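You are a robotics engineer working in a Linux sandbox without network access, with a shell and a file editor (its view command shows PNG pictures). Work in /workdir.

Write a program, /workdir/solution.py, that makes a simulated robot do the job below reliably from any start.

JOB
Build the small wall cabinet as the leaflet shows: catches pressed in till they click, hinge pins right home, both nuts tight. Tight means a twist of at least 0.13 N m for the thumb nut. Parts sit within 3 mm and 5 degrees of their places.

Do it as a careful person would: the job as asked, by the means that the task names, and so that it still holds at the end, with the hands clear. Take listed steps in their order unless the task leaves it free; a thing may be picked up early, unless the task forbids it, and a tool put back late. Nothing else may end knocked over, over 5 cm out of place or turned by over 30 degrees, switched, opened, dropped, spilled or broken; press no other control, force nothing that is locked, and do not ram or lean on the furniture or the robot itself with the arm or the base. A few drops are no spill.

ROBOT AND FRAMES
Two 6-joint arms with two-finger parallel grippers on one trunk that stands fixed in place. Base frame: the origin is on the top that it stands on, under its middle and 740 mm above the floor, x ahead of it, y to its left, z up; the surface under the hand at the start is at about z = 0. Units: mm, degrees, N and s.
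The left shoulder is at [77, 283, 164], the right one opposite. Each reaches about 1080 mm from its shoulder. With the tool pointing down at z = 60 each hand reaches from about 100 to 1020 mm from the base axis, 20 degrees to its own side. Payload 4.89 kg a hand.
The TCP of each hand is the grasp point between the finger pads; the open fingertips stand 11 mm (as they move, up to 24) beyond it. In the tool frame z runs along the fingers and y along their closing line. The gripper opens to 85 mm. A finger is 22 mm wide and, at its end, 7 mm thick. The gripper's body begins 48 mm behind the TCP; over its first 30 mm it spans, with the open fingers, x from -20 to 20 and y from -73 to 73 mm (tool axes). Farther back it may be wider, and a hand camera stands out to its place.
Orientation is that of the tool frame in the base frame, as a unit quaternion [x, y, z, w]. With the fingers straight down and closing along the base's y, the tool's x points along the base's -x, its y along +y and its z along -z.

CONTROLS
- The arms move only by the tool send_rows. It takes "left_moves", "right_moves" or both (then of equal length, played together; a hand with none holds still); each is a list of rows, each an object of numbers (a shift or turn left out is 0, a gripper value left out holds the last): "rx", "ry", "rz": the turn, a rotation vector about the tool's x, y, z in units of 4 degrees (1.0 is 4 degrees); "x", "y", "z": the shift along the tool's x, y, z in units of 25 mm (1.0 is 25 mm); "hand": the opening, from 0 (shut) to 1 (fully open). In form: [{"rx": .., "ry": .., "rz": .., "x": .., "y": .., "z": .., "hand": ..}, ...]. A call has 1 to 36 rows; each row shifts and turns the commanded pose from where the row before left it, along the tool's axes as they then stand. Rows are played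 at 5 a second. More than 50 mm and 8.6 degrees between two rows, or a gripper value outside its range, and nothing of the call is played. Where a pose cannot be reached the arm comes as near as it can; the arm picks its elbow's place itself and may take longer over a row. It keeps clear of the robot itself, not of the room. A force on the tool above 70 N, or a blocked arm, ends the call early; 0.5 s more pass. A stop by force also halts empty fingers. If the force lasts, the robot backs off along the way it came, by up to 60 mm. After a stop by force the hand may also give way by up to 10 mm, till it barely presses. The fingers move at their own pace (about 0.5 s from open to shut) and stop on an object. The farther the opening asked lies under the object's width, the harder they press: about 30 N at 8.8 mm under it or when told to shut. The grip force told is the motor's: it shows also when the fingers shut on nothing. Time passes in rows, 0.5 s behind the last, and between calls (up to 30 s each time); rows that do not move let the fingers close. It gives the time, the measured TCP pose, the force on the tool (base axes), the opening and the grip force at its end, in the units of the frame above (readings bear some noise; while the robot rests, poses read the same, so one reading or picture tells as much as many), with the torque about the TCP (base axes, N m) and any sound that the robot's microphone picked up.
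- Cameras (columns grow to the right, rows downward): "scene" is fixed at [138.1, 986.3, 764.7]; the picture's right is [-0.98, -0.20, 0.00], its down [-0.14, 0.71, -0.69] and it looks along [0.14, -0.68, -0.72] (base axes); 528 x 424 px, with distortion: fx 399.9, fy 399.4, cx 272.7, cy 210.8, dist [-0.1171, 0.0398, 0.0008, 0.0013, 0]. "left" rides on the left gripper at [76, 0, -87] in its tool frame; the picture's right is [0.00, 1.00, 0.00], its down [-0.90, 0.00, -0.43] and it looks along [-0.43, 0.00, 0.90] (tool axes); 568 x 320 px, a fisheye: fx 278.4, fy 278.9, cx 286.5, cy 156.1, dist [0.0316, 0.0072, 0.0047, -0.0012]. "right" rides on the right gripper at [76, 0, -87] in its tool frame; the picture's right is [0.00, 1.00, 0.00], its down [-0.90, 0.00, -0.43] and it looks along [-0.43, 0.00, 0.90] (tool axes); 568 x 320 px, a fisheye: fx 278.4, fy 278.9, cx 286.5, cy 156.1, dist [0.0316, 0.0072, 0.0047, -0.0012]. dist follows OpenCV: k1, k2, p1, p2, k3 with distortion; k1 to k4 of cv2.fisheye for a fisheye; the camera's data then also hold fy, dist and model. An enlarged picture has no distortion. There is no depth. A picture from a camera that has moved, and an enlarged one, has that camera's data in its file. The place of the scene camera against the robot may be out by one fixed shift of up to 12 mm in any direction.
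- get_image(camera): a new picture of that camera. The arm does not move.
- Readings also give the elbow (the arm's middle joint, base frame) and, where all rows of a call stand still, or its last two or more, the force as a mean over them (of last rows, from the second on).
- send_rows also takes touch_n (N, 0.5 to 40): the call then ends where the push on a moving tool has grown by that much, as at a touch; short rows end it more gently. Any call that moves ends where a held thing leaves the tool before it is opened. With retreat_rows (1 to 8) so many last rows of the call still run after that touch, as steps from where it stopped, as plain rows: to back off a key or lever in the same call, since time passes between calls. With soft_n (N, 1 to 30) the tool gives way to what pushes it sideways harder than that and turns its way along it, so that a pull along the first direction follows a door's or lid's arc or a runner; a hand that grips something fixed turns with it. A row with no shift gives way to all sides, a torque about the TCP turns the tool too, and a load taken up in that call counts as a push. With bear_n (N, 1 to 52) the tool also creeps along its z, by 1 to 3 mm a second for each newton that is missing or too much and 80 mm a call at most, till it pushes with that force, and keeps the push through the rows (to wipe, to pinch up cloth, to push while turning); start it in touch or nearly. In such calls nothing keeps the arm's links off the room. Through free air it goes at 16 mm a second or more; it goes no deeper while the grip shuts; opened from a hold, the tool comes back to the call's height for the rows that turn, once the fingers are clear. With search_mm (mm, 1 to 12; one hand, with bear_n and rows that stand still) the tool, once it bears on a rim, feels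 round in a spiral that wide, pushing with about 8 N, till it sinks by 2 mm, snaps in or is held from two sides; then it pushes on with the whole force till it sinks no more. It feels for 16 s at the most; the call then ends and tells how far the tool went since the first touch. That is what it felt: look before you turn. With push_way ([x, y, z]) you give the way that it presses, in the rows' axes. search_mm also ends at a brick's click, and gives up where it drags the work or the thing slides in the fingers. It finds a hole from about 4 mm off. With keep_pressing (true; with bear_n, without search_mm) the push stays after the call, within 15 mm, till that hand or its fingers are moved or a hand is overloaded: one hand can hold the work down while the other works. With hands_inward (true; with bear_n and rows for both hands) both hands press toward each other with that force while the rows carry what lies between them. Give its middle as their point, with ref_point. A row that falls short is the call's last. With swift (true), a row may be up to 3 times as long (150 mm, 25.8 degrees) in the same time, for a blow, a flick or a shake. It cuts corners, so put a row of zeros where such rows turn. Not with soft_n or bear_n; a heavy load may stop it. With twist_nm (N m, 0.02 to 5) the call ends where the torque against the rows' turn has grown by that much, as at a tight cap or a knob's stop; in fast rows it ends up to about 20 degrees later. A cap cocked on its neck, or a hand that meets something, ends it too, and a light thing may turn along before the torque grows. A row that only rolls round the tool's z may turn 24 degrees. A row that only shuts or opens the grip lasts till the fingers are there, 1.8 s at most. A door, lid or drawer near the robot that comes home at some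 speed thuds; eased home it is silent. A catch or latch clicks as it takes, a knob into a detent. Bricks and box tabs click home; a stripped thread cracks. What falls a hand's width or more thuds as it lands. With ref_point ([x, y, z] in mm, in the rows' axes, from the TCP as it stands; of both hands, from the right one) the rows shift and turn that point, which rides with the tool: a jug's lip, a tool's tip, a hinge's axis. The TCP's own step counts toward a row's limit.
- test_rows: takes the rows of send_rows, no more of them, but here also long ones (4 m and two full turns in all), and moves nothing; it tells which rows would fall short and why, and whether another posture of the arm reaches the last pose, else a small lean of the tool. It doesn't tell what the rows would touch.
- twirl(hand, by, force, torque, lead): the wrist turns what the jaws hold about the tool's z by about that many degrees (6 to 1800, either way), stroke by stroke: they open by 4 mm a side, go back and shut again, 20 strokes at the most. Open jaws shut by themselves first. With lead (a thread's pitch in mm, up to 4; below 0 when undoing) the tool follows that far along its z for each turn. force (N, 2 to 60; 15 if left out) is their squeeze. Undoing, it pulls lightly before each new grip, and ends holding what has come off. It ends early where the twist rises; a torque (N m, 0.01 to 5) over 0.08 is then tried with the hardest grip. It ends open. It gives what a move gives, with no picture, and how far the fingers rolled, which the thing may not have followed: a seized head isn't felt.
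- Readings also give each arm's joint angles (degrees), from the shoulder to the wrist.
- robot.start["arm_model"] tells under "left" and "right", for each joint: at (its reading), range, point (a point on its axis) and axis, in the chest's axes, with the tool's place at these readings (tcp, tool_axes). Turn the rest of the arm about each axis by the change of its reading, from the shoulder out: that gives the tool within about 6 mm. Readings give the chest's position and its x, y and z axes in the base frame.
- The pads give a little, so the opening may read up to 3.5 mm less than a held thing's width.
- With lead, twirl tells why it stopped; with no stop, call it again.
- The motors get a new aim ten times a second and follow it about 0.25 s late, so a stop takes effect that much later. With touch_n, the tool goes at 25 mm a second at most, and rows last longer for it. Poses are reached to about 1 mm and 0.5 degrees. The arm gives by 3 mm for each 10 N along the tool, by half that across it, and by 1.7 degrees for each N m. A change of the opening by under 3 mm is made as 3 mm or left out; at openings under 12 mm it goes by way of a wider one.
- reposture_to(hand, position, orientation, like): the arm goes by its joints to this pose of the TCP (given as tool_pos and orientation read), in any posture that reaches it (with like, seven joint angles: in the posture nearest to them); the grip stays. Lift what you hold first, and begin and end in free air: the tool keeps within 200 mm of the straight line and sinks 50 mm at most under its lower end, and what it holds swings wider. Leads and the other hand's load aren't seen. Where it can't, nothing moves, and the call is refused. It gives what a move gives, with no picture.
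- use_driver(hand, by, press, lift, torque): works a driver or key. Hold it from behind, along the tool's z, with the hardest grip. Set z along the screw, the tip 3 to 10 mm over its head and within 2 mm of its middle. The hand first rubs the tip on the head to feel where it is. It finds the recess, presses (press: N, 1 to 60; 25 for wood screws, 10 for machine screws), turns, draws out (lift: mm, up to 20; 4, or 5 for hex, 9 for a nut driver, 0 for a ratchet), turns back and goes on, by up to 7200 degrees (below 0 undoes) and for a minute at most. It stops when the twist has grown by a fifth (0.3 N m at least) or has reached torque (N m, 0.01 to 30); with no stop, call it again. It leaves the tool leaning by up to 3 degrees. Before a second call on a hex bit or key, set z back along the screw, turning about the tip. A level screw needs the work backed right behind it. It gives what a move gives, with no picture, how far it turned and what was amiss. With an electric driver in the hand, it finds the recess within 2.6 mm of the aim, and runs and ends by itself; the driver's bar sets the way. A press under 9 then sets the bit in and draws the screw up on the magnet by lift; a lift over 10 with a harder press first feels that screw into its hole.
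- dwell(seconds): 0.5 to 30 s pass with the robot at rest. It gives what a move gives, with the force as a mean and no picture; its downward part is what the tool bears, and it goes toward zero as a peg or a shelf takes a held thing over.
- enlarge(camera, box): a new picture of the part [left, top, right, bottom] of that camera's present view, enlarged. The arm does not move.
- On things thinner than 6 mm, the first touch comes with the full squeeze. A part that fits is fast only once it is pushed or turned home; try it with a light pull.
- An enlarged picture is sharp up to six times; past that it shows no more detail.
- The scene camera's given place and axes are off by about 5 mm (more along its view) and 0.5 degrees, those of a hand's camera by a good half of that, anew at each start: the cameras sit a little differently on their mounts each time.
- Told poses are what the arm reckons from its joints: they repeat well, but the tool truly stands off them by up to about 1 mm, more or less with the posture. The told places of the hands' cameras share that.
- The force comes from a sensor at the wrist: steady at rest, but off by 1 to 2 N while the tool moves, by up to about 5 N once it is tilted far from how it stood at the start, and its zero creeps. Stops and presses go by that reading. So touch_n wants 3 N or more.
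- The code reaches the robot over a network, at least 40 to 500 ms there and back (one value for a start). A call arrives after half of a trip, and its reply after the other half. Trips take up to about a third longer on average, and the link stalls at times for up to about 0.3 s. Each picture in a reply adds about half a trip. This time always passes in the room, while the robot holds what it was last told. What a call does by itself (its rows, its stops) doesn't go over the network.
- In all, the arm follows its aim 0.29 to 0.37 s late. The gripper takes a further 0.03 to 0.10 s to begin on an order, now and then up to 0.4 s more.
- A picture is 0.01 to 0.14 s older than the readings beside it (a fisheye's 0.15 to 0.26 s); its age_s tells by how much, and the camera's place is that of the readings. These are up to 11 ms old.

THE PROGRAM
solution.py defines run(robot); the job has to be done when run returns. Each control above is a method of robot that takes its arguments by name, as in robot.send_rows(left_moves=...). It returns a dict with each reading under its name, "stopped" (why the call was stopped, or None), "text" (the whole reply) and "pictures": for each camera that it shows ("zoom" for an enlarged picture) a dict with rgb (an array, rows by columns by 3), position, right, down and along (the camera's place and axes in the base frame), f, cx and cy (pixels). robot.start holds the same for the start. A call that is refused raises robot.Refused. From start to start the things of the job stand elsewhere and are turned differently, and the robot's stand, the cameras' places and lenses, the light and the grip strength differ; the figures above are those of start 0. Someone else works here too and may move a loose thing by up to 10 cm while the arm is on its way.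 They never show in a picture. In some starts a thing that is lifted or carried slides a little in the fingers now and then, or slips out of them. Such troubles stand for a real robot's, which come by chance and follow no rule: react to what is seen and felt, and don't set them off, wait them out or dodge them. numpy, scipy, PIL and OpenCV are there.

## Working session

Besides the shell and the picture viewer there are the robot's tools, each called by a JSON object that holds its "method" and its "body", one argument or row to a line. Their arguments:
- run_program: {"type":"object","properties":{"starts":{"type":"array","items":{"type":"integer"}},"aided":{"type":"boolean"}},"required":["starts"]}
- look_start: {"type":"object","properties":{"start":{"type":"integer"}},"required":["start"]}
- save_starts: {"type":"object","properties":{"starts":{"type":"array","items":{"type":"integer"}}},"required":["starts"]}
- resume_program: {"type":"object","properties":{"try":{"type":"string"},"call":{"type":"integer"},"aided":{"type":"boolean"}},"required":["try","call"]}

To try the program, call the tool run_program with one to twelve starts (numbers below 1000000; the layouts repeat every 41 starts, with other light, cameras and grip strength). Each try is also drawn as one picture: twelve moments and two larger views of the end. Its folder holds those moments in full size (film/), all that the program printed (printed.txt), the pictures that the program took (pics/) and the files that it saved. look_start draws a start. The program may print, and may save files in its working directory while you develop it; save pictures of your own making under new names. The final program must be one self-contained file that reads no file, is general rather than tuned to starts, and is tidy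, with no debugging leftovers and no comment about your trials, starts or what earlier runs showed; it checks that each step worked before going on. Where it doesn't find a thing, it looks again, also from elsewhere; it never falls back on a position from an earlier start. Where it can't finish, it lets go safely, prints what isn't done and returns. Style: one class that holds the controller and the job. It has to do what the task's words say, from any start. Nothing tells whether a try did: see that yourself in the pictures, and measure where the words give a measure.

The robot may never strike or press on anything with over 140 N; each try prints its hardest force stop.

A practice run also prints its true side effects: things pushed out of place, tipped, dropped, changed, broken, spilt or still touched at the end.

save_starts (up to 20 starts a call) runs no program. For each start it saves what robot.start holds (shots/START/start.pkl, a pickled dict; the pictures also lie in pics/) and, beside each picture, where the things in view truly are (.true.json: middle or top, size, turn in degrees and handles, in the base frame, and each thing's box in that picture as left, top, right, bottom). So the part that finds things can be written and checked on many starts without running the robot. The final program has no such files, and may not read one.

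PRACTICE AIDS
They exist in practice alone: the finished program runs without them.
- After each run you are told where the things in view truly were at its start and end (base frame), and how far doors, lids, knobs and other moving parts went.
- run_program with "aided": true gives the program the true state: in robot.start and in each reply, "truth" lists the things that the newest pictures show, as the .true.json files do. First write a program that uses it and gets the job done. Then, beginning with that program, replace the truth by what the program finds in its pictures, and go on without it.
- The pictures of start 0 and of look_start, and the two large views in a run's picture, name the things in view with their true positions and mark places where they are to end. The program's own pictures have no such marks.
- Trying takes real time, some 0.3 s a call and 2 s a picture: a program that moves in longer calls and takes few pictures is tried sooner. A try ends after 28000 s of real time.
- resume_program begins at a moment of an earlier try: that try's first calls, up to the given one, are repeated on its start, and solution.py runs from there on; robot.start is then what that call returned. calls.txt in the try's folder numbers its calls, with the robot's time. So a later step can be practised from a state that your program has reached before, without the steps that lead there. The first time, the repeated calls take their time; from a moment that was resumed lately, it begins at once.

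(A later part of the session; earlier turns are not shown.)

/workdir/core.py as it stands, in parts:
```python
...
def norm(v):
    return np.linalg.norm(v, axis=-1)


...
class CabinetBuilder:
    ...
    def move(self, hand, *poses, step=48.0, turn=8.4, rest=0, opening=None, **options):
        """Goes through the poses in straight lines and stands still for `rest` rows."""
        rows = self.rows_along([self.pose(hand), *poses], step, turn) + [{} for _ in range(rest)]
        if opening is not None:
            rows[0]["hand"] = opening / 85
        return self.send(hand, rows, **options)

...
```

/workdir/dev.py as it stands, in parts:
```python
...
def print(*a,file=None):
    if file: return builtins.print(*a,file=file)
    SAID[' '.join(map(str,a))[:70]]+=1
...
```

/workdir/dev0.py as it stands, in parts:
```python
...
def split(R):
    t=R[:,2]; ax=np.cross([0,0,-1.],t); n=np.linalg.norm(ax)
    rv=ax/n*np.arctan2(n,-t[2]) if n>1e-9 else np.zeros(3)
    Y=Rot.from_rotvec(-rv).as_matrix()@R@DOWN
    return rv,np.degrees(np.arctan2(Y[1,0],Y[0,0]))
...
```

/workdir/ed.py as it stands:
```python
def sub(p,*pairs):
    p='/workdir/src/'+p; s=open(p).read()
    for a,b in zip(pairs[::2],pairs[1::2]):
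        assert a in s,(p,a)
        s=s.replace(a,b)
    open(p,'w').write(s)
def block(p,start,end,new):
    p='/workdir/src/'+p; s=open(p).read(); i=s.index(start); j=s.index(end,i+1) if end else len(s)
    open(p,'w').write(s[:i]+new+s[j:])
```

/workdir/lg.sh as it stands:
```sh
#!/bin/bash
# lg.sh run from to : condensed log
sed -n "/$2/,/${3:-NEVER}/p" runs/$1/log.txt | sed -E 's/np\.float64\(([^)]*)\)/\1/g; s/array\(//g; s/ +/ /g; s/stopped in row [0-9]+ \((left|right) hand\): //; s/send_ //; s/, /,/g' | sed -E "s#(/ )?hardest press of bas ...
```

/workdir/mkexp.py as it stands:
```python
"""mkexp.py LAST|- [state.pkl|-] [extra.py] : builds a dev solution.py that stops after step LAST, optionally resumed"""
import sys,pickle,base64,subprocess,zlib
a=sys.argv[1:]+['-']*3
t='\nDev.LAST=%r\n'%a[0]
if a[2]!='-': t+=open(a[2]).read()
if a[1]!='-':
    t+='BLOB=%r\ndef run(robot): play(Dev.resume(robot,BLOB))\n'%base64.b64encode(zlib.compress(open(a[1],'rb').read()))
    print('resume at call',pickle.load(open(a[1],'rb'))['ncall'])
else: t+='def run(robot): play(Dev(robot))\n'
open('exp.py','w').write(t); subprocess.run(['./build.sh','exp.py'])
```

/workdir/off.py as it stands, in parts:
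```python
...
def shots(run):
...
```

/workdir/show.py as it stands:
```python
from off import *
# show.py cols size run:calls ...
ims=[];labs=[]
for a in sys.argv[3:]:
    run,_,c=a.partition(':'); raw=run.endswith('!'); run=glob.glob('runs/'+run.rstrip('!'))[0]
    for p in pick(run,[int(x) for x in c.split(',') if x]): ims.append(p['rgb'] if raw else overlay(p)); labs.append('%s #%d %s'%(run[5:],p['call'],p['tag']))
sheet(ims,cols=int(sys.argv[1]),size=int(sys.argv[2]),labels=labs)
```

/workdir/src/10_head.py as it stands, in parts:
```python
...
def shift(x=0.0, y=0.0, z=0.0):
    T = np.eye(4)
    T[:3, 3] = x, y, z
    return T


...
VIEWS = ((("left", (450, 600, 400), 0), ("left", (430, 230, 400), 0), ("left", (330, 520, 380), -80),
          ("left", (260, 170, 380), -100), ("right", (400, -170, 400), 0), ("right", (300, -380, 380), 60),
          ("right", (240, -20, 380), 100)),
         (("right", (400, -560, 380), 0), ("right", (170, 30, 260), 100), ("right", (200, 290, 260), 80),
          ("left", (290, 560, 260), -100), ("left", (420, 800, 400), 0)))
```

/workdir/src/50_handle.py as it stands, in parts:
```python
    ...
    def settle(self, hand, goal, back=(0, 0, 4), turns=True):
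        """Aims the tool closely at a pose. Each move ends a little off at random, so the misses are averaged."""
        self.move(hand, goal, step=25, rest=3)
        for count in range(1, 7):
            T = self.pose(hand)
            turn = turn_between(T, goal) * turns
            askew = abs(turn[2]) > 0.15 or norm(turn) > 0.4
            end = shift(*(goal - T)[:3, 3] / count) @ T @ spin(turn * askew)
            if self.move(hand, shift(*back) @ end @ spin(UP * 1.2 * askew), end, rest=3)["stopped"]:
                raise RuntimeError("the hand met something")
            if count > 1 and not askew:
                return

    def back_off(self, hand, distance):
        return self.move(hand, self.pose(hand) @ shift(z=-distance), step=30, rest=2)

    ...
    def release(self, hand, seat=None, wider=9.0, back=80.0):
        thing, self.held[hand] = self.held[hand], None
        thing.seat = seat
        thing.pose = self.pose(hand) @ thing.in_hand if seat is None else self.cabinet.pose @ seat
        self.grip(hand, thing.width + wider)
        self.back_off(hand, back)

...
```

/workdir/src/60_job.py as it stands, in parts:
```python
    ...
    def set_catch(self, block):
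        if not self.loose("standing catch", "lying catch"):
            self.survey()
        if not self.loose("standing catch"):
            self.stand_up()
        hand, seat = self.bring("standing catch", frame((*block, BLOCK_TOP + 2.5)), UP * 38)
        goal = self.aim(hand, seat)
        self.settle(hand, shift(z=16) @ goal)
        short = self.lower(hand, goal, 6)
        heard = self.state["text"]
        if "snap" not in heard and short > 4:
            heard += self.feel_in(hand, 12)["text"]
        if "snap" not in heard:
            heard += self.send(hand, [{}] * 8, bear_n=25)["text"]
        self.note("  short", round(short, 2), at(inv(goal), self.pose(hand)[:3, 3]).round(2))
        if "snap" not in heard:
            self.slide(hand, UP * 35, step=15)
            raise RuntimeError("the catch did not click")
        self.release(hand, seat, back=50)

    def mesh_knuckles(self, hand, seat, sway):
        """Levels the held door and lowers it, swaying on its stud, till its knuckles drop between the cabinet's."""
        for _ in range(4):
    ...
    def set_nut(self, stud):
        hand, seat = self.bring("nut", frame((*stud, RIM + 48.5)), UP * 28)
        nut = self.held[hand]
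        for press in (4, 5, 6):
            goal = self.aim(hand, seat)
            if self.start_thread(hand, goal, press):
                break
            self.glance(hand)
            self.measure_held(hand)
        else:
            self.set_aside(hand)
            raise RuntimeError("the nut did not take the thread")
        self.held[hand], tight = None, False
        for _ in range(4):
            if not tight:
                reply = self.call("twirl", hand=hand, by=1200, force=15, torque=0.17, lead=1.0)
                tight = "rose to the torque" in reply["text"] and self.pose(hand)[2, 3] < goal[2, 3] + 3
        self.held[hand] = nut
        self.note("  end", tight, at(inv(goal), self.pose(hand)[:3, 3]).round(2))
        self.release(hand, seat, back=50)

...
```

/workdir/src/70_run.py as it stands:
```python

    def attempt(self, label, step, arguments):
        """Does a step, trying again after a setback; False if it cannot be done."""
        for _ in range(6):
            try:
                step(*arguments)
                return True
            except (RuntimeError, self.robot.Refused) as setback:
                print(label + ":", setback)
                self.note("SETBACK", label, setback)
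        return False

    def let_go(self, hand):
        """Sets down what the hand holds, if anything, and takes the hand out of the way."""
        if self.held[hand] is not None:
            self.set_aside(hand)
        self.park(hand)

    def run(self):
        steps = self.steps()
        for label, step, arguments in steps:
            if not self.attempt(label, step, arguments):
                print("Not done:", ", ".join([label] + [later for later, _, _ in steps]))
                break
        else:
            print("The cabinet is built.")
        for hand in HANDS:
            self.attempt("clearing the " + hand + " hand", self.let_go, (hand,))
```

```bash
cd /workdir && cat > drops.py <<'E'
from off import *
KEY={'catch':'catch','spacer':'spacer','nut':'nut','pin':'pin','bar':'bar','rail':'rail','shelf':'shelf','divider':'divider','door':'door'}
def cases():
    out=[]
    for r in sorted(glob.glob('runs/027_*')):
        P=shots(r); log=open(r+'/log.txt').read().split('\n')
        for l in log:
            if ' dropped ' in l:
                c=int(l.split()[0][1:]); n=l.split()[2]; place=np.array(l.split('[')[1].split(']')[0].split(),float)
                ps=[p for p in P if p['call']>c and p['tag']=='drop '+n]
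                if not ps: continue
                T={tuple(t['centre']):t for p in ps for t in p['truth'] if t['name'].endswith(n)}
                known=[t[1][:3,3] for t in ps[0]['things'] if t[0].endswith(n)]
                T=[t for t in T.values() if all(norm(np.array(t['centre'])-k)>12 for k in known)]
                out.append((r,n,place,ps,T))
    return out
if __name__=='__main__':
    C=cases()
    for n in KEY:
        print(n,' | '.join('%s:'%r[14:]+','.join('d%d z%d t%d'%(norm(np.array(t['centre'][:2])-pl[:2]),t['centre'][2],t['tilt']) for t in T) for r,k,pl,ps,T in C if k==n))
E
python3 drops.py
```

```text
catch 12:d3 z12 t0 | 16:d4 z12 t0 | 19:d51 z7 t90 | 20:d3 z12 t0 | 21:d5 z7 t90 | 24:d24 z10 t180 | 6:d56 z7 t90 | 7:d3 z7 t90 | 8:d74 z7 t90
spacer 10:d2 z10 t0 | 12:d1 z10 t0 | 16:d55 z10 t0 | 20:d1 z10 t0 | 21:d2 z10 t0 | 24:d1 z10 t0 | 7:d33 z10 t0 | 8:d0 z10 t0
nut 10:d1 z19 t0 | 12: | 16:d48 z9 t0 | 19:d0 z9 t0 | 20: | 21:d0 z9 t0 | 24: | 6: | 7:d48 z19 t0 | 8:d183 z10 t87
pin 10:d29 z24 t90 | 12:d29 z24 t90 | 16:d28 z24 t90 | 19:d29 z24 t90 | 20:d30 z5 t86 | 21:d41 z5 t86 | 24:d223 z5 t86 | 6:d24 z24 t90 | 7:d24 z5 t86 | 8:d29 z24 t90
bar 10:d43 z4 t0 | 12:d50 z20 t7 | 16:d26 z4 t0 | 19:d67 z4 t180 | 20:d53 z26 t0 | 21:d1 z22 t0 | 24:d29 z4 t0 | 6:d32 z4 t0 | 7:d23 z4 t0
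rail 10:d45 z26 t90 | 16:d56 z26 t90 | 19:d1 z22 t90 | 21:d1 z22 t90,d35 z22 t90 | 24:d108 z22 t90 | 6:d1 z22 t90 | 7:d34 z22 t90 | 8:d34 z22 t90
shelf 10:d1 z42 t0 | 12:d1 z42 t0 | 16:d35 z42 t0 | 19:d1 z42 t0 | 6:d36 z44 t36 | 7:d35 z42 t0
divider 20:d30 z14 t64 | 21:d25 z10 t75 | 8:d5 z35 t0
door 10:d108 z51 t0 | 12:d121 z51 t0 | 16:d114 z51 t0 | 19:d106 z51 t0 | 20:d132 z51 t0 | 21:d107 z51 t0 | 24:d131 z51 t0 | 6:d124 z51 t0 | 7:d106 z51 t0 | 8:d105 z51 t0
```

```bash
cd /workdir && grep -h "lies" runs/02[56]_*/log.txt | sed -E 's/np\.float64//g' | cut -c1-120; cat > e8.py <<'E'
from ed import *
sub('10_head.py','''          ("left", (260, 170, 380), -100), ("right", (400, -170, 400), 0), ("right", (300, -380, 380), 60),
          ("right", (240, -20, 380), 100)),
         (("right", (400, -560, 380), 0), ("right", (170, 30, 260), 100), ("right", (200, 290, 260), 80),
          ("left", (290, 560, 260), -100), ("left", (420, 800, 400), 0)))''','''          ("left", (260, 170, 380), -100), ("right", (400, -170, 400), 0), ("right", (400, -560, 380), 0),
          ("right", (300, -380, 380), 60), ("right", (240, -20, 380), 100)),
         (("right", (170, 30, 260), 100), ("right", (200, 290, 260), 80), ("left", (290, 560, 260), -100),
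          ("left", (420, 800, 400), 0)))''')
sub('50_handle.py','''        self.move(hand, goal, step=25, rest=3)
        for count in range(1, 7):''','''        if self.move(hand, goal, step=15, touch_n=8, rest=3)["stopped"]:
            self.hindered.append((hand, goal @ shift(z=20)))
            self.back_off(hand, 60)
            raise RuntimeError("the hand met something")
        for count in range(1, 7):''')
sub('60_job.py','''        self.held[hand], tight = None, False
        for _ in range(4):
            if not tight:''','''        self.held[hand], tight = None, False
        for _ in range(6):
            if not tight:''','''        self.release(hand, seat, back=50)

    def steps''','''        self.release(hand, seat, back=50)
        return tight

    def steps''')
sub('70_run.py','''                step(*arguments)
                return True
''','''                return step(*arguments) in (None, True)
''','''        """Does a step, trying again after a setback; False if it cannot be done."""''','''        """Does a step, trying again after a setback. False if it cannot be done, or if the step says so."""''')
E
PYTHONPATH=. python3 e8.py && python3 mkexp.py -
```

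```text
#92   lies 0.97 [-0.   0.1  0. ] [ 0.1 -0.1 -0. ] 0.6 [-1.4 -0.1]
#127   lies 0.96 [-0. -0.  0.] [0.1 0.  0. ] 0.56 [-2.1 -0.7]
#93   lies 0.89 [ 0.  -0.   0.1] [ 0. -0. -0.] 0.51 [-0.2 -2.1]
#81   lies 0.94 [-0.  0. -0.] [ 0.1 -0.  -0. ] 0.56 [-0.8  0.6]
#78   lies 0.91 [-0.  0. -0.] [ 0.1 -0.  -0. ] 0.57 [-2.1 -0.1]
#97   lies 0.98 [-0.1  0.   0. ] [0.  0.1 0. ] 0.53 [-0.7 -2.1]
#85   lies 0.97 [-0.1  0.1 -0. ] [ 0.1 -0.1 -0. ] 0.58 [-2.1 -0.1]
#105   lies 0.93 [-0. -0. -0.] [ 0.  -0.1 -0. ] 0.53 [-0.9 -2. ]
#85   lies 0.95 [-0.  0. -0.] [ 0.1 -0.  -0. ] 0.61 [1.4 0. ]
#96   lies 0.94 [-0.1  0.1 -0.1] [0.1 0.1 0. ] 0.55 [ 0.7 -1.4]
```

{"method": "run_program", "body": {
  "starts": [123,125,128,131,134,140,145,149]
}}

```text
start 123: the program ran to its end; ended at 3607 s after 1457 calls; force stops 6, the hardest at 85 N; side effects: none; picture: runs/028_start123/film.png
truly, at the start (base frame, mm): small cabinet middle [398.0, 162.0, 46.0], turned -98.0 degrees; slotted shelf middle [392.0, -97.0, 42.0], turned 5.0 degrees; slotted shelf middle [395.0, -131.0, 42.0], turned 5.0 degrees; long divider middle [389.0, -62.0, 35.0], turned 5.0 degrees; guard rail middle [398.0, -167.0, 22.0], turned -85.0 degrees; guard rail middle [401.0, -202.0, 22.0], turned -85.0 degrees; guard rail middle [404.0, -236.0, 22.0], turned -85.0 degrees; small cabinet door middle [376.0, 544.0, 51.0], turned 172.0 degrees; hinge pin middle [221.0, 335.0, 24.0], turned 14.0 degrees; spacer middle [109.0, 164.0, 10.0], turned 66.0 degrees; hinge pin middle [216.0, 14.0, 24.0], turned 164.0 degrees; spacer middle [192.0, -186.0, 10.0], turned 131.0 degrees; pull bar middle [366.0, -319.0, 4.0], turned -7.0 degrees; magnet catch middle [141.0, 206.0, 7.0],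 turned 116.0 degrees; thumb nut middle [132.0, 263.0, 9.0], turned 129.0 degrees; magnet catch middle [219.0, 156.0, 12.0], turned -91.0 degrees
truly, at the end (base frame, mm): small cabinet middle [465.0, 415.0, 46.0], turned -87.0 degrees; slotted shelf middle [470.0, 461.0, 42.0], turned 3.0 degrees; slotted shelf middle [473.0, 370.0, 42.0], turned 3.0 degrees; long divider middle [471.0, 424.0, 81.0], turned 92.0 degrees; guard rail middle [398.0, -166.0, 22.0], turned -85.0 degrees; guard rail middle [401.0, -201.0, 22.0], turned -85.0 degrees; guard rail middle [405.0, -236.0, 22.0], turned -85.0 degrees; small cabinet door middle [388.0, 688.0, 51.0], turned -166.0 degrees; hinge pin middle [363.0, 270.0, 85.0], turned -175.0 degrees; spacer middle [566.0, 361.0, 13.0], turned -179.0 degrees; hinge pin middle [346.0, 571.0, 84.0], turned -3.0 degrees; spacer middle [560.0, 477.0, 82.0], turned -14.0 degrees; pull bar middle [541.0, 420.0, 82.0], turned 96.0 degrees; magnet catch middle [556.0, 496.0, 73.0], turned -160.0 degrees; thumb nut middle [132.0, 263.0, 9.0], turned 129.0 degrees; magnet catch middle [566.0, 308.0, 73.0], turned -88.0 degrees
divider: the divider did not go in*5; rail 1: the hand met something on its way*6; SKIPPED rail 1; rail 2: the hand met something*6; SKIPPED rail 2; rail 3: the rail did not go in*6; SKIPPED rail 3; door: no hand can take the door*6; SKIPPED door; hinge pin 2: the pin did not go home*2; hinge pin 2: the hand met something; hinge pin 2: the pin slipped out of the fingers; hinge pin 2: no hand can take the pin*2; SKIPPED hinge pin 2; nut 1: the nut did not take the thread*6; SKIPPED nut 1; nut 2: the nut did not take the thread*6; SKIPPED nut 2; The cabinet is built.

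start 125: the program ran to its end; ended at 1221 s after 498 calls; force stops 0; side effects: none; picture: runs/028_start125/film.png
truly, at the start (base frame, mm): small cabinet middle [411.0, 345.0, 46.0], turned -90.0 degrees; slotted shelf middle [417.0, 78.0, 42.0], turned 9.0 degrees; slotted shelf middle [422.0, 43.0, 42.0], turned 9.0 degrees; long divider middle [412.0, 113.0, 35.0], turned 9.0 degrees; guard rail middle [428.0, 8.0, 22.0], turned -81.0 degrees; guard rail middle [433.0, -26.0, 22.0], turned -81.0 degrees; guard rail middle [438.0, -61.0, 22.0], turned -81.0 degrees; small cabinet door middle [307.0, 731.0, 51.0], turned -174.0 degrees; hinge pin middle [215.0, 533.0, 24.0], turned 15.0 degrees; spacer middle [362.0, 535.0, 10.0], turned 68.0 degrees; hinge pin middle [215.0, 211.0, 24.0], turned 165.0 degrees; spacer middle [324.0, 565.0, 10.0], turned -141.0 degrees; pull bar middle [187.0, 29.0, 4.0], turned 94.0 degrees; magnet catch middle [215.0, 390.0, 12.0], turned -90.0 degrees; thumb nut middle [156.0, 490.0, 9.0], turned 170.0 degrees; magnet catch middle [263.0, 408.0, 7.0], turned -102.0 degrees
truly, at the end (base frame, mm): small cabinet middle [413.0, 345.0, 46.0], turned -90.0 degrees; slotted shelf middle [420.0, 391.0, 42.0], turned 0.0 degrees; slotted shelf middle [420.0, 299.0, 42.0], turned 0.0 degrees; long divider middle [420.0, 344.0, 35.0], turned 90.0 degrees; small cabinet door middle [413.0, 345.0, 106.0], turned -90.0 degrees; hinge pin middle [303.0, 480.0, 85.0], turned 179.0 degrees; spacer middle [509.0, 393.0, 107.0], turned -7.0 degrees; hinge pin middle [303.0, 210.0, 85.0], turned 8.0 degrees; spacer middle [510.0, 297.0, 107.0], turned -170.0 degrees; pull bar middle [510.0, 345.0, 121.0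], turned -90.0 degrees; magnet catch middle [508.0, 232.0, 73.0], turned 135.0 degrees; thumb nut middle [510.0, 297.0, 133.0], turned 95.0 degrees; magnet catch middle [263.0, 408.0, 7.0], turned -102.0 degrees; thumb nut middle [510.0, 393.0, 133.0], turned -164.0 degrees; door rest middle [308.0, 725.0, 15.0], turned 6.0 degrees; glass lid middle [248.0, -775.0, 7.0], turned -90.0 degrees
catch 2: no hand can take the lying catch*6; SKIPPED catch 2; nut 2: the nut was not where it had been seen; The cabinet is built.

start 128: the program ran to its end; ended at 1949 s after 809 calls; force stops 0; side effects: none; picture: runs/028_start128/film.png
truly, at the start (base frame, mm): small cabinet middle [362.0, 91.0, 46.0], turned 4.0 degrees; slotted shelf middle [315.0, -105.0, 42.0], turned 0.0 degrees; slotted shelf middle [315.0, -140.0, 42.0], turned 0.0 degrees; long divider middle [315.0, -70.0, 35.0], turned 0.0 degrees; guard rail middle [315.0, -175.0, 22.0], turned -90.0 degrees; guard rail middle [315.0, -210.0, 22.0], turned -90.0 degrees; guard rail middle [315.0, -245.0, 22.0], turned -90.0 degrees; small cabinet door middle [415.0, 540.0, 51.0], turned 172.0 degrees; hinge pin middle [165.0, 333.0, 24.0], turned 15.0 degrees; spacer middle [76.0, 165.0, 10.0], turned 49.0 degrees; hinge pin middle [165.0, 11.0, 24.0], turned 165.0 degrees; spacer middle [51.0, 69.0, 10.0], turned 162.0 degrees; pull bar middle [273.0, -329.0, 4.0], turned -167.0 degrees; magnet catch middle [60.0, 222.0, 7.0], turned 75.0 degrees; thumb nut middle [316.0, 320.0, 9.0], turned 3.0 degrees; magnet catch middle [118.0, 189.0, 7.0], turned 76.0 degrees
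truly, at the end (base frame, mm): small cabinet middle [326.0, 101.0, 46.0], turned 2.0 degrees; slotted shelf middle [280.0, 105.0, 42.0], turned -88.0 degrees; slotted shelf middle [372.0, 109.0, 42.0], turned -88.0 degrees; long divider middle [327.0, 107.0, 35.0], turned 2.0 degrees; guard rail middle [218.0, 103.0, 74.0], turned -178.0 degrees; guard rail middle [313.0, 107.0, 74.0], turned -178.0 degrees; guard rail middle [405.0, 110.0, 74.0], turned 2.0 degrees; small cabinet door middle [326.0, 101.0, 106.0], turned 2.0 degrees; hinge pin middle [147.0, 336.0, 24.0], turned 3.0 degrees; hinge pin middle [465.0, -4.0, 85.0], turned 95.0 degrees; spacer middle [370.0, 199.0, 107.0], turned -75.0 degrees; pull bar middle [322.0, 198.0, 121.0], turned 2.0 degrees; thumb nut middle [274.0, 196.0, 133.0], turned -11.0 degrees; magnet catch middle [436.0, 199.0, 73.0], turned -176.0 degrees; thumb nut middle [370.0, 200.0, 133.0], turned 43.0 degrees; red jam jar middle [290.0, -605.0, 40.0], turned -90.0 degrees
hinge pin 1: the pin did not go home; hinge pin 2: the pin was not where it had been seen; hinge pin 2: no hand can take the pin*5; SKIPPED hinge pin 2; The cabinet is built.

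start 131: the program ran to its end; ended at 1671 s after 584 calls; force stops 0; side effects: none; picture: runs/028_start131/film.png
truly, at the start (base frame, mm): small cabinet middle [390.0, -55.0, 46.0], turned -99.0 degrees; slotted shelf middle [356.0, -302.0, 42.0], turned -2.0 degrees; slotted shelf middle [355.0, -337.0, 42.0], turned -2.0 degrees; long divider middle [357.0, -267.0, 35.0], turned -2.0 degrees; guard rail middle [354.0, -372.0, 22.0], turned -92.0 degrees; guard rail middle [353.0, -407.0, 22.0], turned -92.0 degrees; guard rail middle [352.0, -442.0, 22.0], turned -92.0 degrees; small cabinet door middle [443.0, 365.0, 51.0], turned 168.0 degrees; hinge pin middle [215.0, 133.0, 24.0], turned 15.0 degrees; spacer middle [134.0, -34.0, 10.0], turned 8.0 degrees; hinge pin middle [215.0, -188.0, 24.0], turned 165.0 degrees; spacer middle [158.0, 273.0, 10.0], turned -157.0 degrees; pull bar middle [358.0, -539.0, 4.0], turned 165.0 degrees; magnet catch middle [164.0, 47.0, 7.0], turned 150.0 degrees; thumb nut middle [115.0, 79.0, 9.0], turned 45.0 degrees; magnet catch middle [101.0, -135.0, 7.0], turned 61.0 degrees
truly, at the end (base frame, mm): small cabinet middle [393.0, -56.0, 46.0], turned -99.0 degrees; slotted shelf middle [392.0, -103.0, 42.0], turned -9.0 degrees; slotted shelf middle [407.0, -12.0, 42.0], turned -9.0 degrees; long divider middle [399.0, -58.0, 35.0], turned -99.0 degrees; guard rail middle [387.0, -135.0, 74.0], turned -99.0 degrees; guard rail middle [401.0, -45.0, 74.0], turned -99.0 degrees; small cabinet door middle [393.0, -56.0, 106.0], turned -99.0 degrees; hinge pin middle [305.0, 94.0, 85.0], turned 165.0 degrees; spacer middle [481.0, -119.0, 107.0], turned 101.0 degrees; hinge pin middle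 [263.0, -173.0, 85.0], turned -2.0 degrees; spacer middle [495.0, -24.0, 107.0], turned 180.0 degrees; pull bar middle [488.0, -71.0, 121.0], turned -99.0 degrees; magnet catch middle [498.0, 3.0, 73.0], turned 169.0 degrees; thumb nut middle [496.0, -24.0, 133.0], turned 36.0 degrees; magnet catch middle [469.0, -183.0, 73.0], turned -140.0 degrees; thumb nut middle [481.0, -119.0, 133.0], turned 50.0 degrees
spacer 1: the spacer slipped out of the fingers; The cabinet is built.

start 134: the program ran to its end; ended at 2751 s after 2101 calls; force stops 0; side effects: wc nut0 is still touched; picture: runs/028_start134/film.png
truly, at the start (base frame, mm): small cabinet middle [414.0, 231.0, 46.0], turned -91.0 degrees; slotted shelf middle [420.0, -18.0, 42.0], turned 5.0 degrees; slotted shelf middle [423.0, -53.0, 42.0], turned 5.0 degrees; long divider middle [416.0, 17.0, 35.0], turned 5.0 degrees; guard rail middle [426.0, -88.0, 22.0], turned -85.0 degrees; guard rail middle [429.0, -123.0, 22.0], turned -85.0 degrees; guard rail middle [432.0, -158.0, 22.0], turned -85.0 degrees; small cabinet door middle [416.0, 650.0, 51.0], turned 167.0 degrees; hinge pin middle [223.0, 113.0, 24.0], turned 166.0 degrees; pull bar middle [472.0, -220.0, 9.0], turned 160.0 degrees; thumb nut middle [66.0, 184.0, 9.0], turned -88.0 degrees; parts rack middle [426.0, -89.0, 11.0], turned -85.0 degrees; leaflet middle [681.0, 266.0, 133.0], turned -90.0 degrees; red jam jar middle [432.0, -321.0, 40.0], turned -90.0 degrees; red jam jar middle [340.0, -321.0, 40.0], turned -90.0 degrees; red jam jar middle [432.0, -413.0, 40.0], turned -90.0 degrees
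truly, at the end (base frame, mm): small cabinet middle [422.0, 251.0, 46.0], turned -94.0 degrees; slotted shelf middle [432.0, 296.0, 42.0], turned -4.0 degrees; slotted shelf middle [426.0, 204.0, 42.0], turned -4.0 degrees; long divider middle [429.0, 250.0, 35.0], turned 86.0 degrees; guard rail middle [424.0, 171.0, 74.0], turned -94.0 degrees; guard rail middle [429.0, 263.0, 74.0], turned -94.0 degrees; guard rail middle [436.0, 358.0, 74.0], turned -94.0 degrees; small cabinet door middle [423.0, 250.0, 106.0], turned -94.0 degrees; hinge pin middle [304.0, 123.0, 85.0], turned -177.0 degrees; spacer middle [516.0, 197.0, 107.0], turned 110.0 degrees; hinge pin middle [321.0, 392.0, 85.0], turned -9.0 degrees; spacer middle [522.0, 291.0, 107.0], turned -47.0 degrees; pull bar middle [519.0, 244.0, 121.0], turned 86.0 degrees; thumb nut middle [305.0, 825.0, 322.0], turned -174.0 degrees; thumb nut middle [522.0, 292.0, 133.0], turned -155.0 degrees; leaflet middle [681.0, 266.0, 133.0], turned -90.0 degrees
hinge pin 2: the pin did not go home; nut 2: no way to put the nut down; nut 2: no way to the cabinet with the nut*5; SKIPPED nut 2; x: no way to put the nut down*6; The cabinet is built.; clearing the left hand: no way to put the nut down*6

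start 140: the program ran to its end; ended at 1336 s after 652 calls; force stops 0; side effects: none; picture: runs/028_start140/film.png
truly, at the start (base frame, mm): small cabinet middle [437.0, 191.0, 46.0], turned -91.0 degrees; slotted shelf middle [407.0, -57.0, 42.0], turned -6.0 degrees; slotted shelf middle [404.0, -92.0, 42.0], turned -6.0 degrees; long divider middle [411.0, -23.0, 35.0], turned -6.0 degrees; guard rail middle [400.0, -127.0, 22.0], turned -96.0 degrees; guard rail middle [396.0, -162.0, 22.0], turned -96.0 degrees; guard rail middle [392.0, -197.0, 22.0], turned -96.0 degrees; small cabinet door middle [388.0, 534.0, 51.0], turned 173.0 degrees; hinge pin middle [215.0, 333.0, 24.0], turned 15.0 degrees; spacer middle [137.0, 143.0, 10.0], turned -150.0 degrees; hinge pin middle [215.0, 11.0, 24.0], turned 165.0 degrees; spacer middle [219.0, -134.0, 10.0], turned 80.0 degrees; pull bar middle [438.0, -267.0, 4.0], turned -4.0 degrees; magnet catch middle [148.0, 374.0, 7.0], turned -147.0 degrees; thumb nut middle [133.0, 192.0, 9.0], turned -165.0 degrees; magnet catch middle [215.0, 154.0, 12.0], turned -90.0 degrees
truly, at the end (base frame, mm): small cabinet middle [438.0, 190.0, 46.0], turned -91.0 degrees; slotted shelf middle [443.0, 144.0, 42.0], turned -1.0 degrees; slotted shelf middle [445.0, 236.0, 42.0], turned -1.0 degrees; long divider middle [445.0, 189.0, 35.0], turned 89.0 degrees; guard rail middle [442.0, 111.0, 74.0], turned -91.0 degrees; guard rail middle [444.0, 203.0, 74.0], turned -91.0 degrees; guard rail middle [446.0, 298.0, 74.0], turned -91.0 degrees; small cabinet door middle [437.0, 191.0, 106.0], turned -91.0 degrees; hinge pin middle [325.0, 58.0, 85.0], turned -59.0 degrees; spacer middle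 [532.0, 142.0, 107.0], turned 178.0 degrees; hinge pin middle [330.0, 328.0, 85.0], turned -3.0 degrees; spacer middle [535.0, 237.0, 107.0], turned 94.0 degrees; pull bar middle [534.0, 189.0, 121.0], turned 89.0 degrees; magnet catch middle [148.0, 374.0, 7.0], turned -147.0 degrees; thumb nut middle [533.0, 141.0, 133.0], turned -111.0 degrees; magnet catch middle [530.0, 75.0, 73.0], turned -91.0 degrees
catch 2: no hand can take the lying catch*6; SKIPPED catch 2; hinge pin 2: the hand met something; spacer 2: the spacer was not where it had been seen; The cabinet is built.

start 145: the program ran to its end; ended at 2702 s after 1134 calls; force stops 1, the hardest at 70 N; side effects: none; picture: runs/028_start145/film.png
truly, at the start (base frame, mm): small cabinet middle [397.0, 164.0, 46.0], turned -78.0 degrees; slotted shelf middle [338.0, -109.0, 42.0], turned 3.0 degrees; slotted shelf middle [340.0, -144.0, 42.0], turned 3.0 degrees; long divider middle [336.0, -74.0, 35.0], turned 3.0 degrees; guard rail middle [342.0, -179.0, 22.0], turned -87.0 degrees; guard rail middle [344.0, -214.0, 22.0], turned -87.0 degrees; guard rail middle [346.0, -249.0, 22.0], turned -87.0 degrees; small cabinet door middle [492.0, 546.0, 51.0], turned -172.0 degrees; hinge pin middle [204.0, 365.0, 24.0], turned 17.0 degrees; spacer middle [59.0, 48.0, 10.0], turned -68.0 degrees; hinge pin middle [215.0, 44.0, 24.0], turned 167.0 degrees; spacer middle [146.0, 86.0, 10.0], turned -98.0 degrees; pull bar middle [348.0, -284.0, 22.0], turned 3.0 degrees; magnet catch middle [88.0, 240.0, 7.0], turned 143.0 degrees; thumb nut middle [190.0, 293.0, 19.0], turned -23.0 degrees; magnet catch middle [148.0, 228.0, 7.0], turned 84.0 degrees
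truly, at the end (base frame, mm): small cabinet middle [447.0, 97.0, 46.0], turned -97.0 degrees; slotted shelf middle [459.0, 141.0, 42.0], turned -7.0 degrees; slotted shelf middle [447.0, 50.0, 42.0], turned -7.0 degrees; long divider middle [307.0, -819.0, 71.0], turned -75.0 degrees; guard rail middle [467.0, 202.0, 74.0], turned -97.0 degrees; guard rail middle [338.0, -237.0, 22.0], turned -88.0 degrees; guard rail middle [339.0, -271.0, 22.0], turned -88.0 degrees; small cabinet door middle [447.0, 97.0, 106.0], turned -98.0 degrees; hinge pin middle [320.0, -23.0, 85.0], turned 176.0 degrees; spacer middle [536.0, 36.0, 107.0], turned 59.0 degrees; hinge pin middle [355.0, 245.0, 85.0], turned -14.0 degrees; spacer middle [549.0, 132.0, 107.0], turned -107.0 degrees; pull bar middle [340.0, -306.0, 22.0], turned 2.0 degrees; thumb nut middle [170.0, 291.0, 10.0], turned -69.0 degrees; magnet catch middle [526.0, -28.0, 73.0], turned -172.0 degrees; thumb nut middle [549.0, 132.0, 133.0], turned -101.0 degrees
divider: the divider slipped out of the fingers; divider: the divider did not go in*5; SKIPPED divider; x: no way to put the divider down; x: the hand met something on its way; x: the hand met something*28; rail 1: the rail was not where it had been seen; rail 2: no hand can take the rail*6; SKIPPED rail 2; rail 3: no hand can take the rail*6; SKIPPED rail 3; pull bar: the bar was not where it had been seen*3; pull bar: no bar was found*3; SKIPPED pull bar; nut 2: the nut was not where it had been seen*2; nut 2: no nut was found*4; SKIPPED nut 2; The cabinet is built.; clearing the right hand: the hand met something*6

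start 149: the program ran to its end; ended at 3052 s after 1187 calls; force stops 6, the hardest at 85 N; side effects: none; picture: runs/028_start149/film.png
truly, at the start (base frame, mm): small cabinet middle [390.0, 77.0, 46.0], turned -98.0 degrees; slotted shelf middle [415.0, -168.0, 42.0], turned -5.0 degrees; slotted shelf middle [412.0, -203.0, 42.0], turned -5.0 degrees; long divider middle [418.0, -133.0, 35.0], turned -5.0 degrees; guard rail middle [408.0, -238.0, 22.0], turned -95.0 degrees; guard rail middle [405.0, -273.0, 22.0], turned -95.0 degrees; guard rail middle [402.0, -308.0, 22.0], turned -95.0 degrees; small cabinet door middle [403.0, 449.0, 51.0], turned -161.0 degrees; hinge pin middle [215.0, 233.0, 24.0], turned 15.0 degrees; spacer middle [156.0, 324.0, 10.0], turned 73.0 degrees; hinge pin middle [215.0, -89.0, 24.0], turned 165.0 degrees; spacer middle [198.0, -153.0, 10.0], turned -23.0 degrees; pull bar middle [399.0, -342.0, 22.0], turned -5.0 degrees; magnet catch middle [124.0, 39.0, 7.0], turned -34.0 degrees; thumb nut middle [111.0, 90.0, 9.0], turned -59.0 degrees; magnet catch middle [215.0, 54.0, 12.0], turned -90.0 degrees
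truly, at the end (base frame, mm): small cabinet middle [332.0, 221.0, 46.0], turned -97.0 degrees; slotted shelf middle [334.0, 175.0, 42.0], turned -7.0 degrees; slotted shelf middle [343.0, 266.0, 42.0], turned -7.0 degrees; long divider middle [339.0, 221.0, 79.0], turned 84.0 degrees; guard rail middle [408.0, -238.0, 22.0], turned 85.0 degrees; guard rail middle [406.0, -273.0, 22.0], turned 85.0 degrees; guard rail middle [404.0, -308.0, 22.0], turned 85.0 degrees; small cabinet door middle [408.0, 497.0, 51.0], turned -180.0 degrees; hinge pin middle [160.0, 222.0, 24.0], turned -167.0 degrees; spacer middle [156.0, 324.0, 10.0], turned 73.0 degrees; hinge pin middle [207.0, 100.0, 85.0], turned -7.0 degrees; spacer middle [47.0, -110.0, 7.0], turned 76.0 degrees; pull bar middle [422.0, 214.0, 85.0], turned 81.0 degrees; thumb nut middle [428.0, 163.0, 92.0], turned 110.0 degrees; magnet catch middle [414.0, 98.0, 73.0], turned -97.0 degrees; thumb nut middle [434.0, 248.0, 99.0], turned 135.0 degrees
divider: the divider did not go in*5; rail 1: the hand met something on its way*6; SKIPPED rail 1; rail 2: the hand met something*6; SKIPPED rail 2; rail 3: the rail did not go in*6; SKIPPED rail 3; door: the door was not where it had been seen; door: the grip missed the door*5; SKIPPED door; hinge pin 1: the pin did not go home*2; hinge pin 1: no way to the cabinet with the pin*4; SKIPPED hinge pin 1; hinge pin 2: the pin did not go home*2; spacer 1: the spacer slipped out of the fingers; spacer 1: no hand can take the spacer*5; SKIPPED spacer 1; spacer 2: no hand can take the spacer*6; SKIPPED spacer 2; nut 1: the nut did not take the thread*2; SKIPPED nut 1; nut 2: the nut did not take the thread; SKIPPED nut 2; The cabinet is built.
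```

```bash
cd /workdir; for n in 123 149; do echo "## $n"; W=230 ./lg.sh 028_start$n "== shelf 1" "== rail 1" | grep -v "examine\|  grip\|dwell" | head -38; done
```

```text
## 123
== shelf 1 at call 121,272 s,cpu 158
#123 pick shelf left 884 lean 0 at [-0. 0. 38.]
#129 grip 6.0 [ 0.4 -0.2 0.4] [-0.47 0.17 0.42]
#134 cabinet 0.84 0.96 [404.13 160.08 0.24] -97.56
#135 held shelf 0.88 [-0.3 -0.1 -0.3] [0.6 0. ]
 #139 310s l touch_n=5 [411.0,205.4,79.8] F [1.2,-0.6,0.6] T [0.09,0.16,0.0] w 6.0 | touch; 
#139 short -0.2
== shelf 2 at call 142,315 s,cpu 160
#144 pick shelf left 888 lean 0 at [-0. 0. 38.]
#150 grip 6.0 [0.9 0.1 0.5] [ 0.08 -0.34 0.31]
#155 cabinet 0.85 0.97 [404.18 159.87 0.26] -97.56
#156 held shelf 0.89 [-0.1 -0.1 -0.4] [ 1. -0.]
 #160 352s l touch_n=5 [398.3,114.2,79.9] F [-0.1,-0.1,0.3] T [0.03,0.02,0.0] w 6.0 | touch; 
#160 short -0.23
== divider at call 163,357 s,cpu 161
#167 pick divider right 888 lean 0 at [-0. 0. 31.]
#173 grip 6.0 [ 0. -0.3 0.6] [ 0.09 -0.04 0.06]
#178 cabinet 0.81 0.97 [403.54 160.85 -0.33] -97.42
#179 held divider 0.79 [-1.2 -0.1 2.7] [ 0.2 -0. ]
 #183 401s r touch_n=5 [403.7,159.4,108.8] F [0.1,-0.7,1.1] T [0.0,-0.04,0.03] w 6.0 | touch; 
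#183 short 40.31
 #184 419s r bear_n=8.0 search_mm=3.5 [404.1,159.3,106.2] F [0.3,3.6,6.1] T [-0.15,-0.06,-0.08] w 6.0 | the right tool went since the first touch: [0.6,-0.1,-2.7]
 #185 420s r touch_n=7 [403.7,159.1,105.8] F [1.0,3.3,-0.3] T [0.07,-0.08,0.02] w 6.0 | touch; 
#185 short 37.31 [ 0.34 -0.39 -37.31]
 #186 438s r bear_n=8.0 search_mm=3.5 [403.5,160.3,104.4] F [-1.8,-4.8,8.7] T [-0.02,0.05,0.22] w 6.0 | the right tool went since the first touch: [0.2,1.5,-1.3]
 #187 439s r touch_n=7 [403.7,160.4,104.0] F [0.9,0.0,-0.3] T [0.07,0.03,0.05] w 6.0 | touch; 
#187 short 35.51 [ -0.95 -0.22 -35.5 ]
#188 SETBACK divider the divider did not go in
#191 cabinet 0.82 0.95 [404.9 165.7 -0.34] -97.63
#192 held divider 0.57 [0.9 0.1 2. ] [-0.2 -0.3]
 #197 456s r touch_n=5 [404.9,164.5,105.0] F [-0.6,0.3,0.8] T [-0.1,-0.05,0.02] w 6.0 | touch; 
#197 short 36.52
 #198 474s r bear_n=8.0 search_mm=3.5 [404.5,164.8,102.4] F [2.1,2.9,6.3] T [0.04,0.02,0.1] w 6.0 | the right tool went since the first touch: [-0.1,0.0,-2.3]
 #199 476s r touch_n=7 [404.0,164.6,101.6] F [1.3,1.5,-0.6] T [0.02,-0.1,0.16] w 6.0 | touch; 
#199 short 33.12 [ -0.17 0.74 -33.12]
 #200 493s r bear_n=8.0 search_mm=3.5 [402.5,163.5,100.0] F [4.4,-3.6,8.0] T [-0.01,-0.14,-0.19] w 6.0 | the right tool went since the first touch: [-1.6,-0.7,-1.4]
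 #201 494s r touch_n=7 [402.0,163.9,98.7] F [2.8,0.7,-2.4] T [0.12,-0.05,0.0] w 6.0 | touch; 
#201 short 30.22 [ 0.79 2.63 -30.22]
## 149
== shelf 1 at call 149,340 s,cpu 169
#154 pick shelf left 888 lean 0 at [-0. 0. 38.]
#160 grip 6.0 [ 0.3 -1.1 0.3] [-0.13 0.01 0.44]
#165 cabinet 0.79 0.96 [398.33 75.79 -0.26] -97.95
#166 held shelf 0.93 [-0.3 -0.1 -0.4] [ 0.9 -0. ]
 #170 396s l touch_n=5 [405.3,121.0,79.6] F [0.3,-1.6,0.2] T [0.24,0.06,-0.02] w 6.0 | touch; 
#170 short 0.12
== shelf 2 at call 173,401 s,cpu 170
#175 pick shelf left 888 lean 0 at [-0. 0. 38.]
#182 grip 6.0 [ 0.2 -0.7 0.8] [0.01 0.1 0.4 ]
#187 cabinet 0.83 0.98 [397.82 75.6 -0.05] -97.93
#188 held shelf 0.93 [-0.4 -0.1 -0.2] [ 1. -0.]
 #192 440s l touch_n=5 [392.6,30.2,79.8] F [0.6,-1.3,0.6] T [0.17,0.09,-0.02] w 6.0 | touch; 
#192 short 0.08
== divider at call 195,445 s,cpu 172
#199 pick divider right 888 lean 0 at [-0. 0. 31.]
#205 grip 6.0 [ 0. -0.2 0.6] [-0.06 0.13 -0.22]
#210 cabinet 0.8 0.97 [397.8 75.37 0.5 ] -98.03
#211 held divider 0.74 [-0.8 -0.2 -0.3] [ 0.1 -0. ]
 #216 493s r touch_n=5 [398.4,75.1,109.5] F [-0.8,0.1,1.1] T [-0.07,-0.13,0.03] w 6.0 | touch; 
#216 short 42.61
 #217 510s r bear_n=8.0 search_mm=3.5 [398.7,75.7,105.3] F [-2.9,-4.1,9.0] T [-0.14,0.03,-0.17] w 6.0 | the right tool went since the first touch: [0.0,0.5,-4.2]
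 #218 512s r touch_n=7 [398.7,76.5,105.0] F [-0.8,-0.1,-0.4] T [0.0,-0.11,0.0] w 6.0 | touch; 
#218 short 38.11 [ -1.26 -0.73 -38.11]
 #219 529s r bear_n=8.0 search_mm=3.5 [398.5,76.1,99.6] F [1.2,4.1,6.7] T [0.06,-0.06,-0.08] w 6.0 | the right tool went since the first touch: [0.2,-0.2,-2.7]
 #220 531s r touch_n=7 [398.2,75.3,99.0] F [0.1,2.7,0.2] T [0.1,-0.08,0.01] w 6.0 | touch; 
#220 short 32.11 [ 0.01 -0.4 -32.11]
#221 SETBACK divider the divider did not go in
#224 cabinet 0.79 0.96 [400.22 87.95 0.58] -98.76
#225 held divider 0.56 [-1.4 -0.3 2.1] [-2.1 0.2]
 #229 547s r touch_n=5 [400.1,88.3,101.7] F [-0.6,-0.3,1.3] T [-0.07,-0.14,0.02] w 6.0 | touch; 
#229 short 34.73
 #230 564s r bear_n=8.0 search_mm=3.5 [399.8,87.9,97.9] F [2.1,-1.7,7.8] T [0.0,-0.19,-0.09] w 6.0 | the right tool went since the first touch: [-0.4,-0.4,-3.9]
 #231 566s r touch_n=7 [399.6,87.9,97.1] F [0.4,-0.2,0.0] T [0.01,-0.01,0.03] w 6.0 | touch; 
#231 short 30.13 [ 0.15 0.6 -30.13]
 #232 583s r bear_n=8.0 search_mm=3.5 [399.0,88.7,94.3] F [1.6,-1.9,8.1] T [-0.02,-0.21,-0.19] w 6.0 | the right tool went since the first touch: [-0.5,-0.1,-2.7]
 #233 585s r touch_n=7 [399.1,88.7,94.2] F [0.0,-0.1,1.6] T [0.06,-0.1,-0.08] w 6.0 | touch; 
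#233 short 27.23 [ -0.56 1.22 -27.23]
```

```bash
cd /workdir && for n in 125 128 131 134 140 145; do echo "## $n"; W=150 ./lg.sh 028_start$n "== shelf 1" "== rail 1" | grep "pick\|short\|held\|LOST" | sed -E 's/lean.*//; s/^#[0-9]+ //' | head -14 | tr '\n' '|'; echo; done; python3 show.py 2 700 '028_start123!:178,191' '028_start149!:210,224'
```

```text
## 125
pick shelf left 886 |held shelf 0.91 [-0.2 -0. -0.5] [ 0.1 -0. ]|short 0.53|pick shelf left 888 |held shelf 0.88 [-0.2 -0. 0.1] [ 0.7 -0. ]|short 0.25|pick divider left 886 |held divider 0.87 [-0.2 -0.1 1.8] [-1.9 0. ]|short 1.04|
## 128
pick shelf left 885 |held shelf 0.98 [ 0.3 -0. 0.7] [0.5 0. ]|short -0.77|pick shelf left 888 |held shelf 0.97 [ 0.3 -0. 0.6] [ 0.6 -0. ]|short -0.79|pick divider left 888 |held divider 0.91 [ 0.5 -0.2 -1.1] [-0.7 0.1]|short -0.56|
## 131
pick shelf right 885 |held shelf 0.95 [ 0.4 -0. -0.4] [ 0. -0.]|short -0.28|pick shelf left 888 |held shelf 0.93 [-0.1 -0. -1.1] [ 1.2 -0. ]|short -1.04|pick divider left 888 |held divider 0.93 [ 0.1 -0.2 -1.5] [-0.6 0. ]|short -0.91|
## 134
pick shelf left 888 |held shelf 0.93 [ 0.2 -0.1 -0.3] [0.7 0. ]|short -0.19|pick shelf left 888 |held shelf 0.91 [-0.1 -0.1 -0.2] [1.2 0. ]|short -0.02|pick divider right 888 |held divider 0.84 [-0.2 -0.1 0.2] [0.7 0.1]|short 0.14|
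## 140
pick shelf left 885 |held shelf 0.9 [-0.2 -0.1 0. ] [0.7 0.1]|short 0.07|pick shelf left 888 |held shelf 0.89 [-0.4 -0. -0.2] [0.9 0. ]|short -0.21|pick divider right 888 |held divider 0.89 [-0.8 -0.1 0.2] [ 0.7 -0. ]|short -0.03|
## 145
pick shelf left 885 |held shelf 0.9 [ 0.2 -0.1 0.1] [0.4 0. ]|short -0.08|pick shelf left 888 |held shelf 0.87 [-0.3 -0.1 -0. ] [0.6 0. ]|short 0.25|pick divider right 888 | #199 387s r [336.9,-73.7,163.3] F [-0.1,-0.1,0.2] T [0.01,-0.03,0.01] w 0.0 | the held thing left the tool; the commanded pose is now the measured on|LOST divider [336.9 -73.7 163.3]|pick divider right 888 |held divider 0.79 [-0. -0.1 1.6] [-2.2 0.2]|short 67.16|short 41.46 [ -0.52 1.53 -41.52]|short 40.46 [ 0.94 2.66 -40.46]|
```

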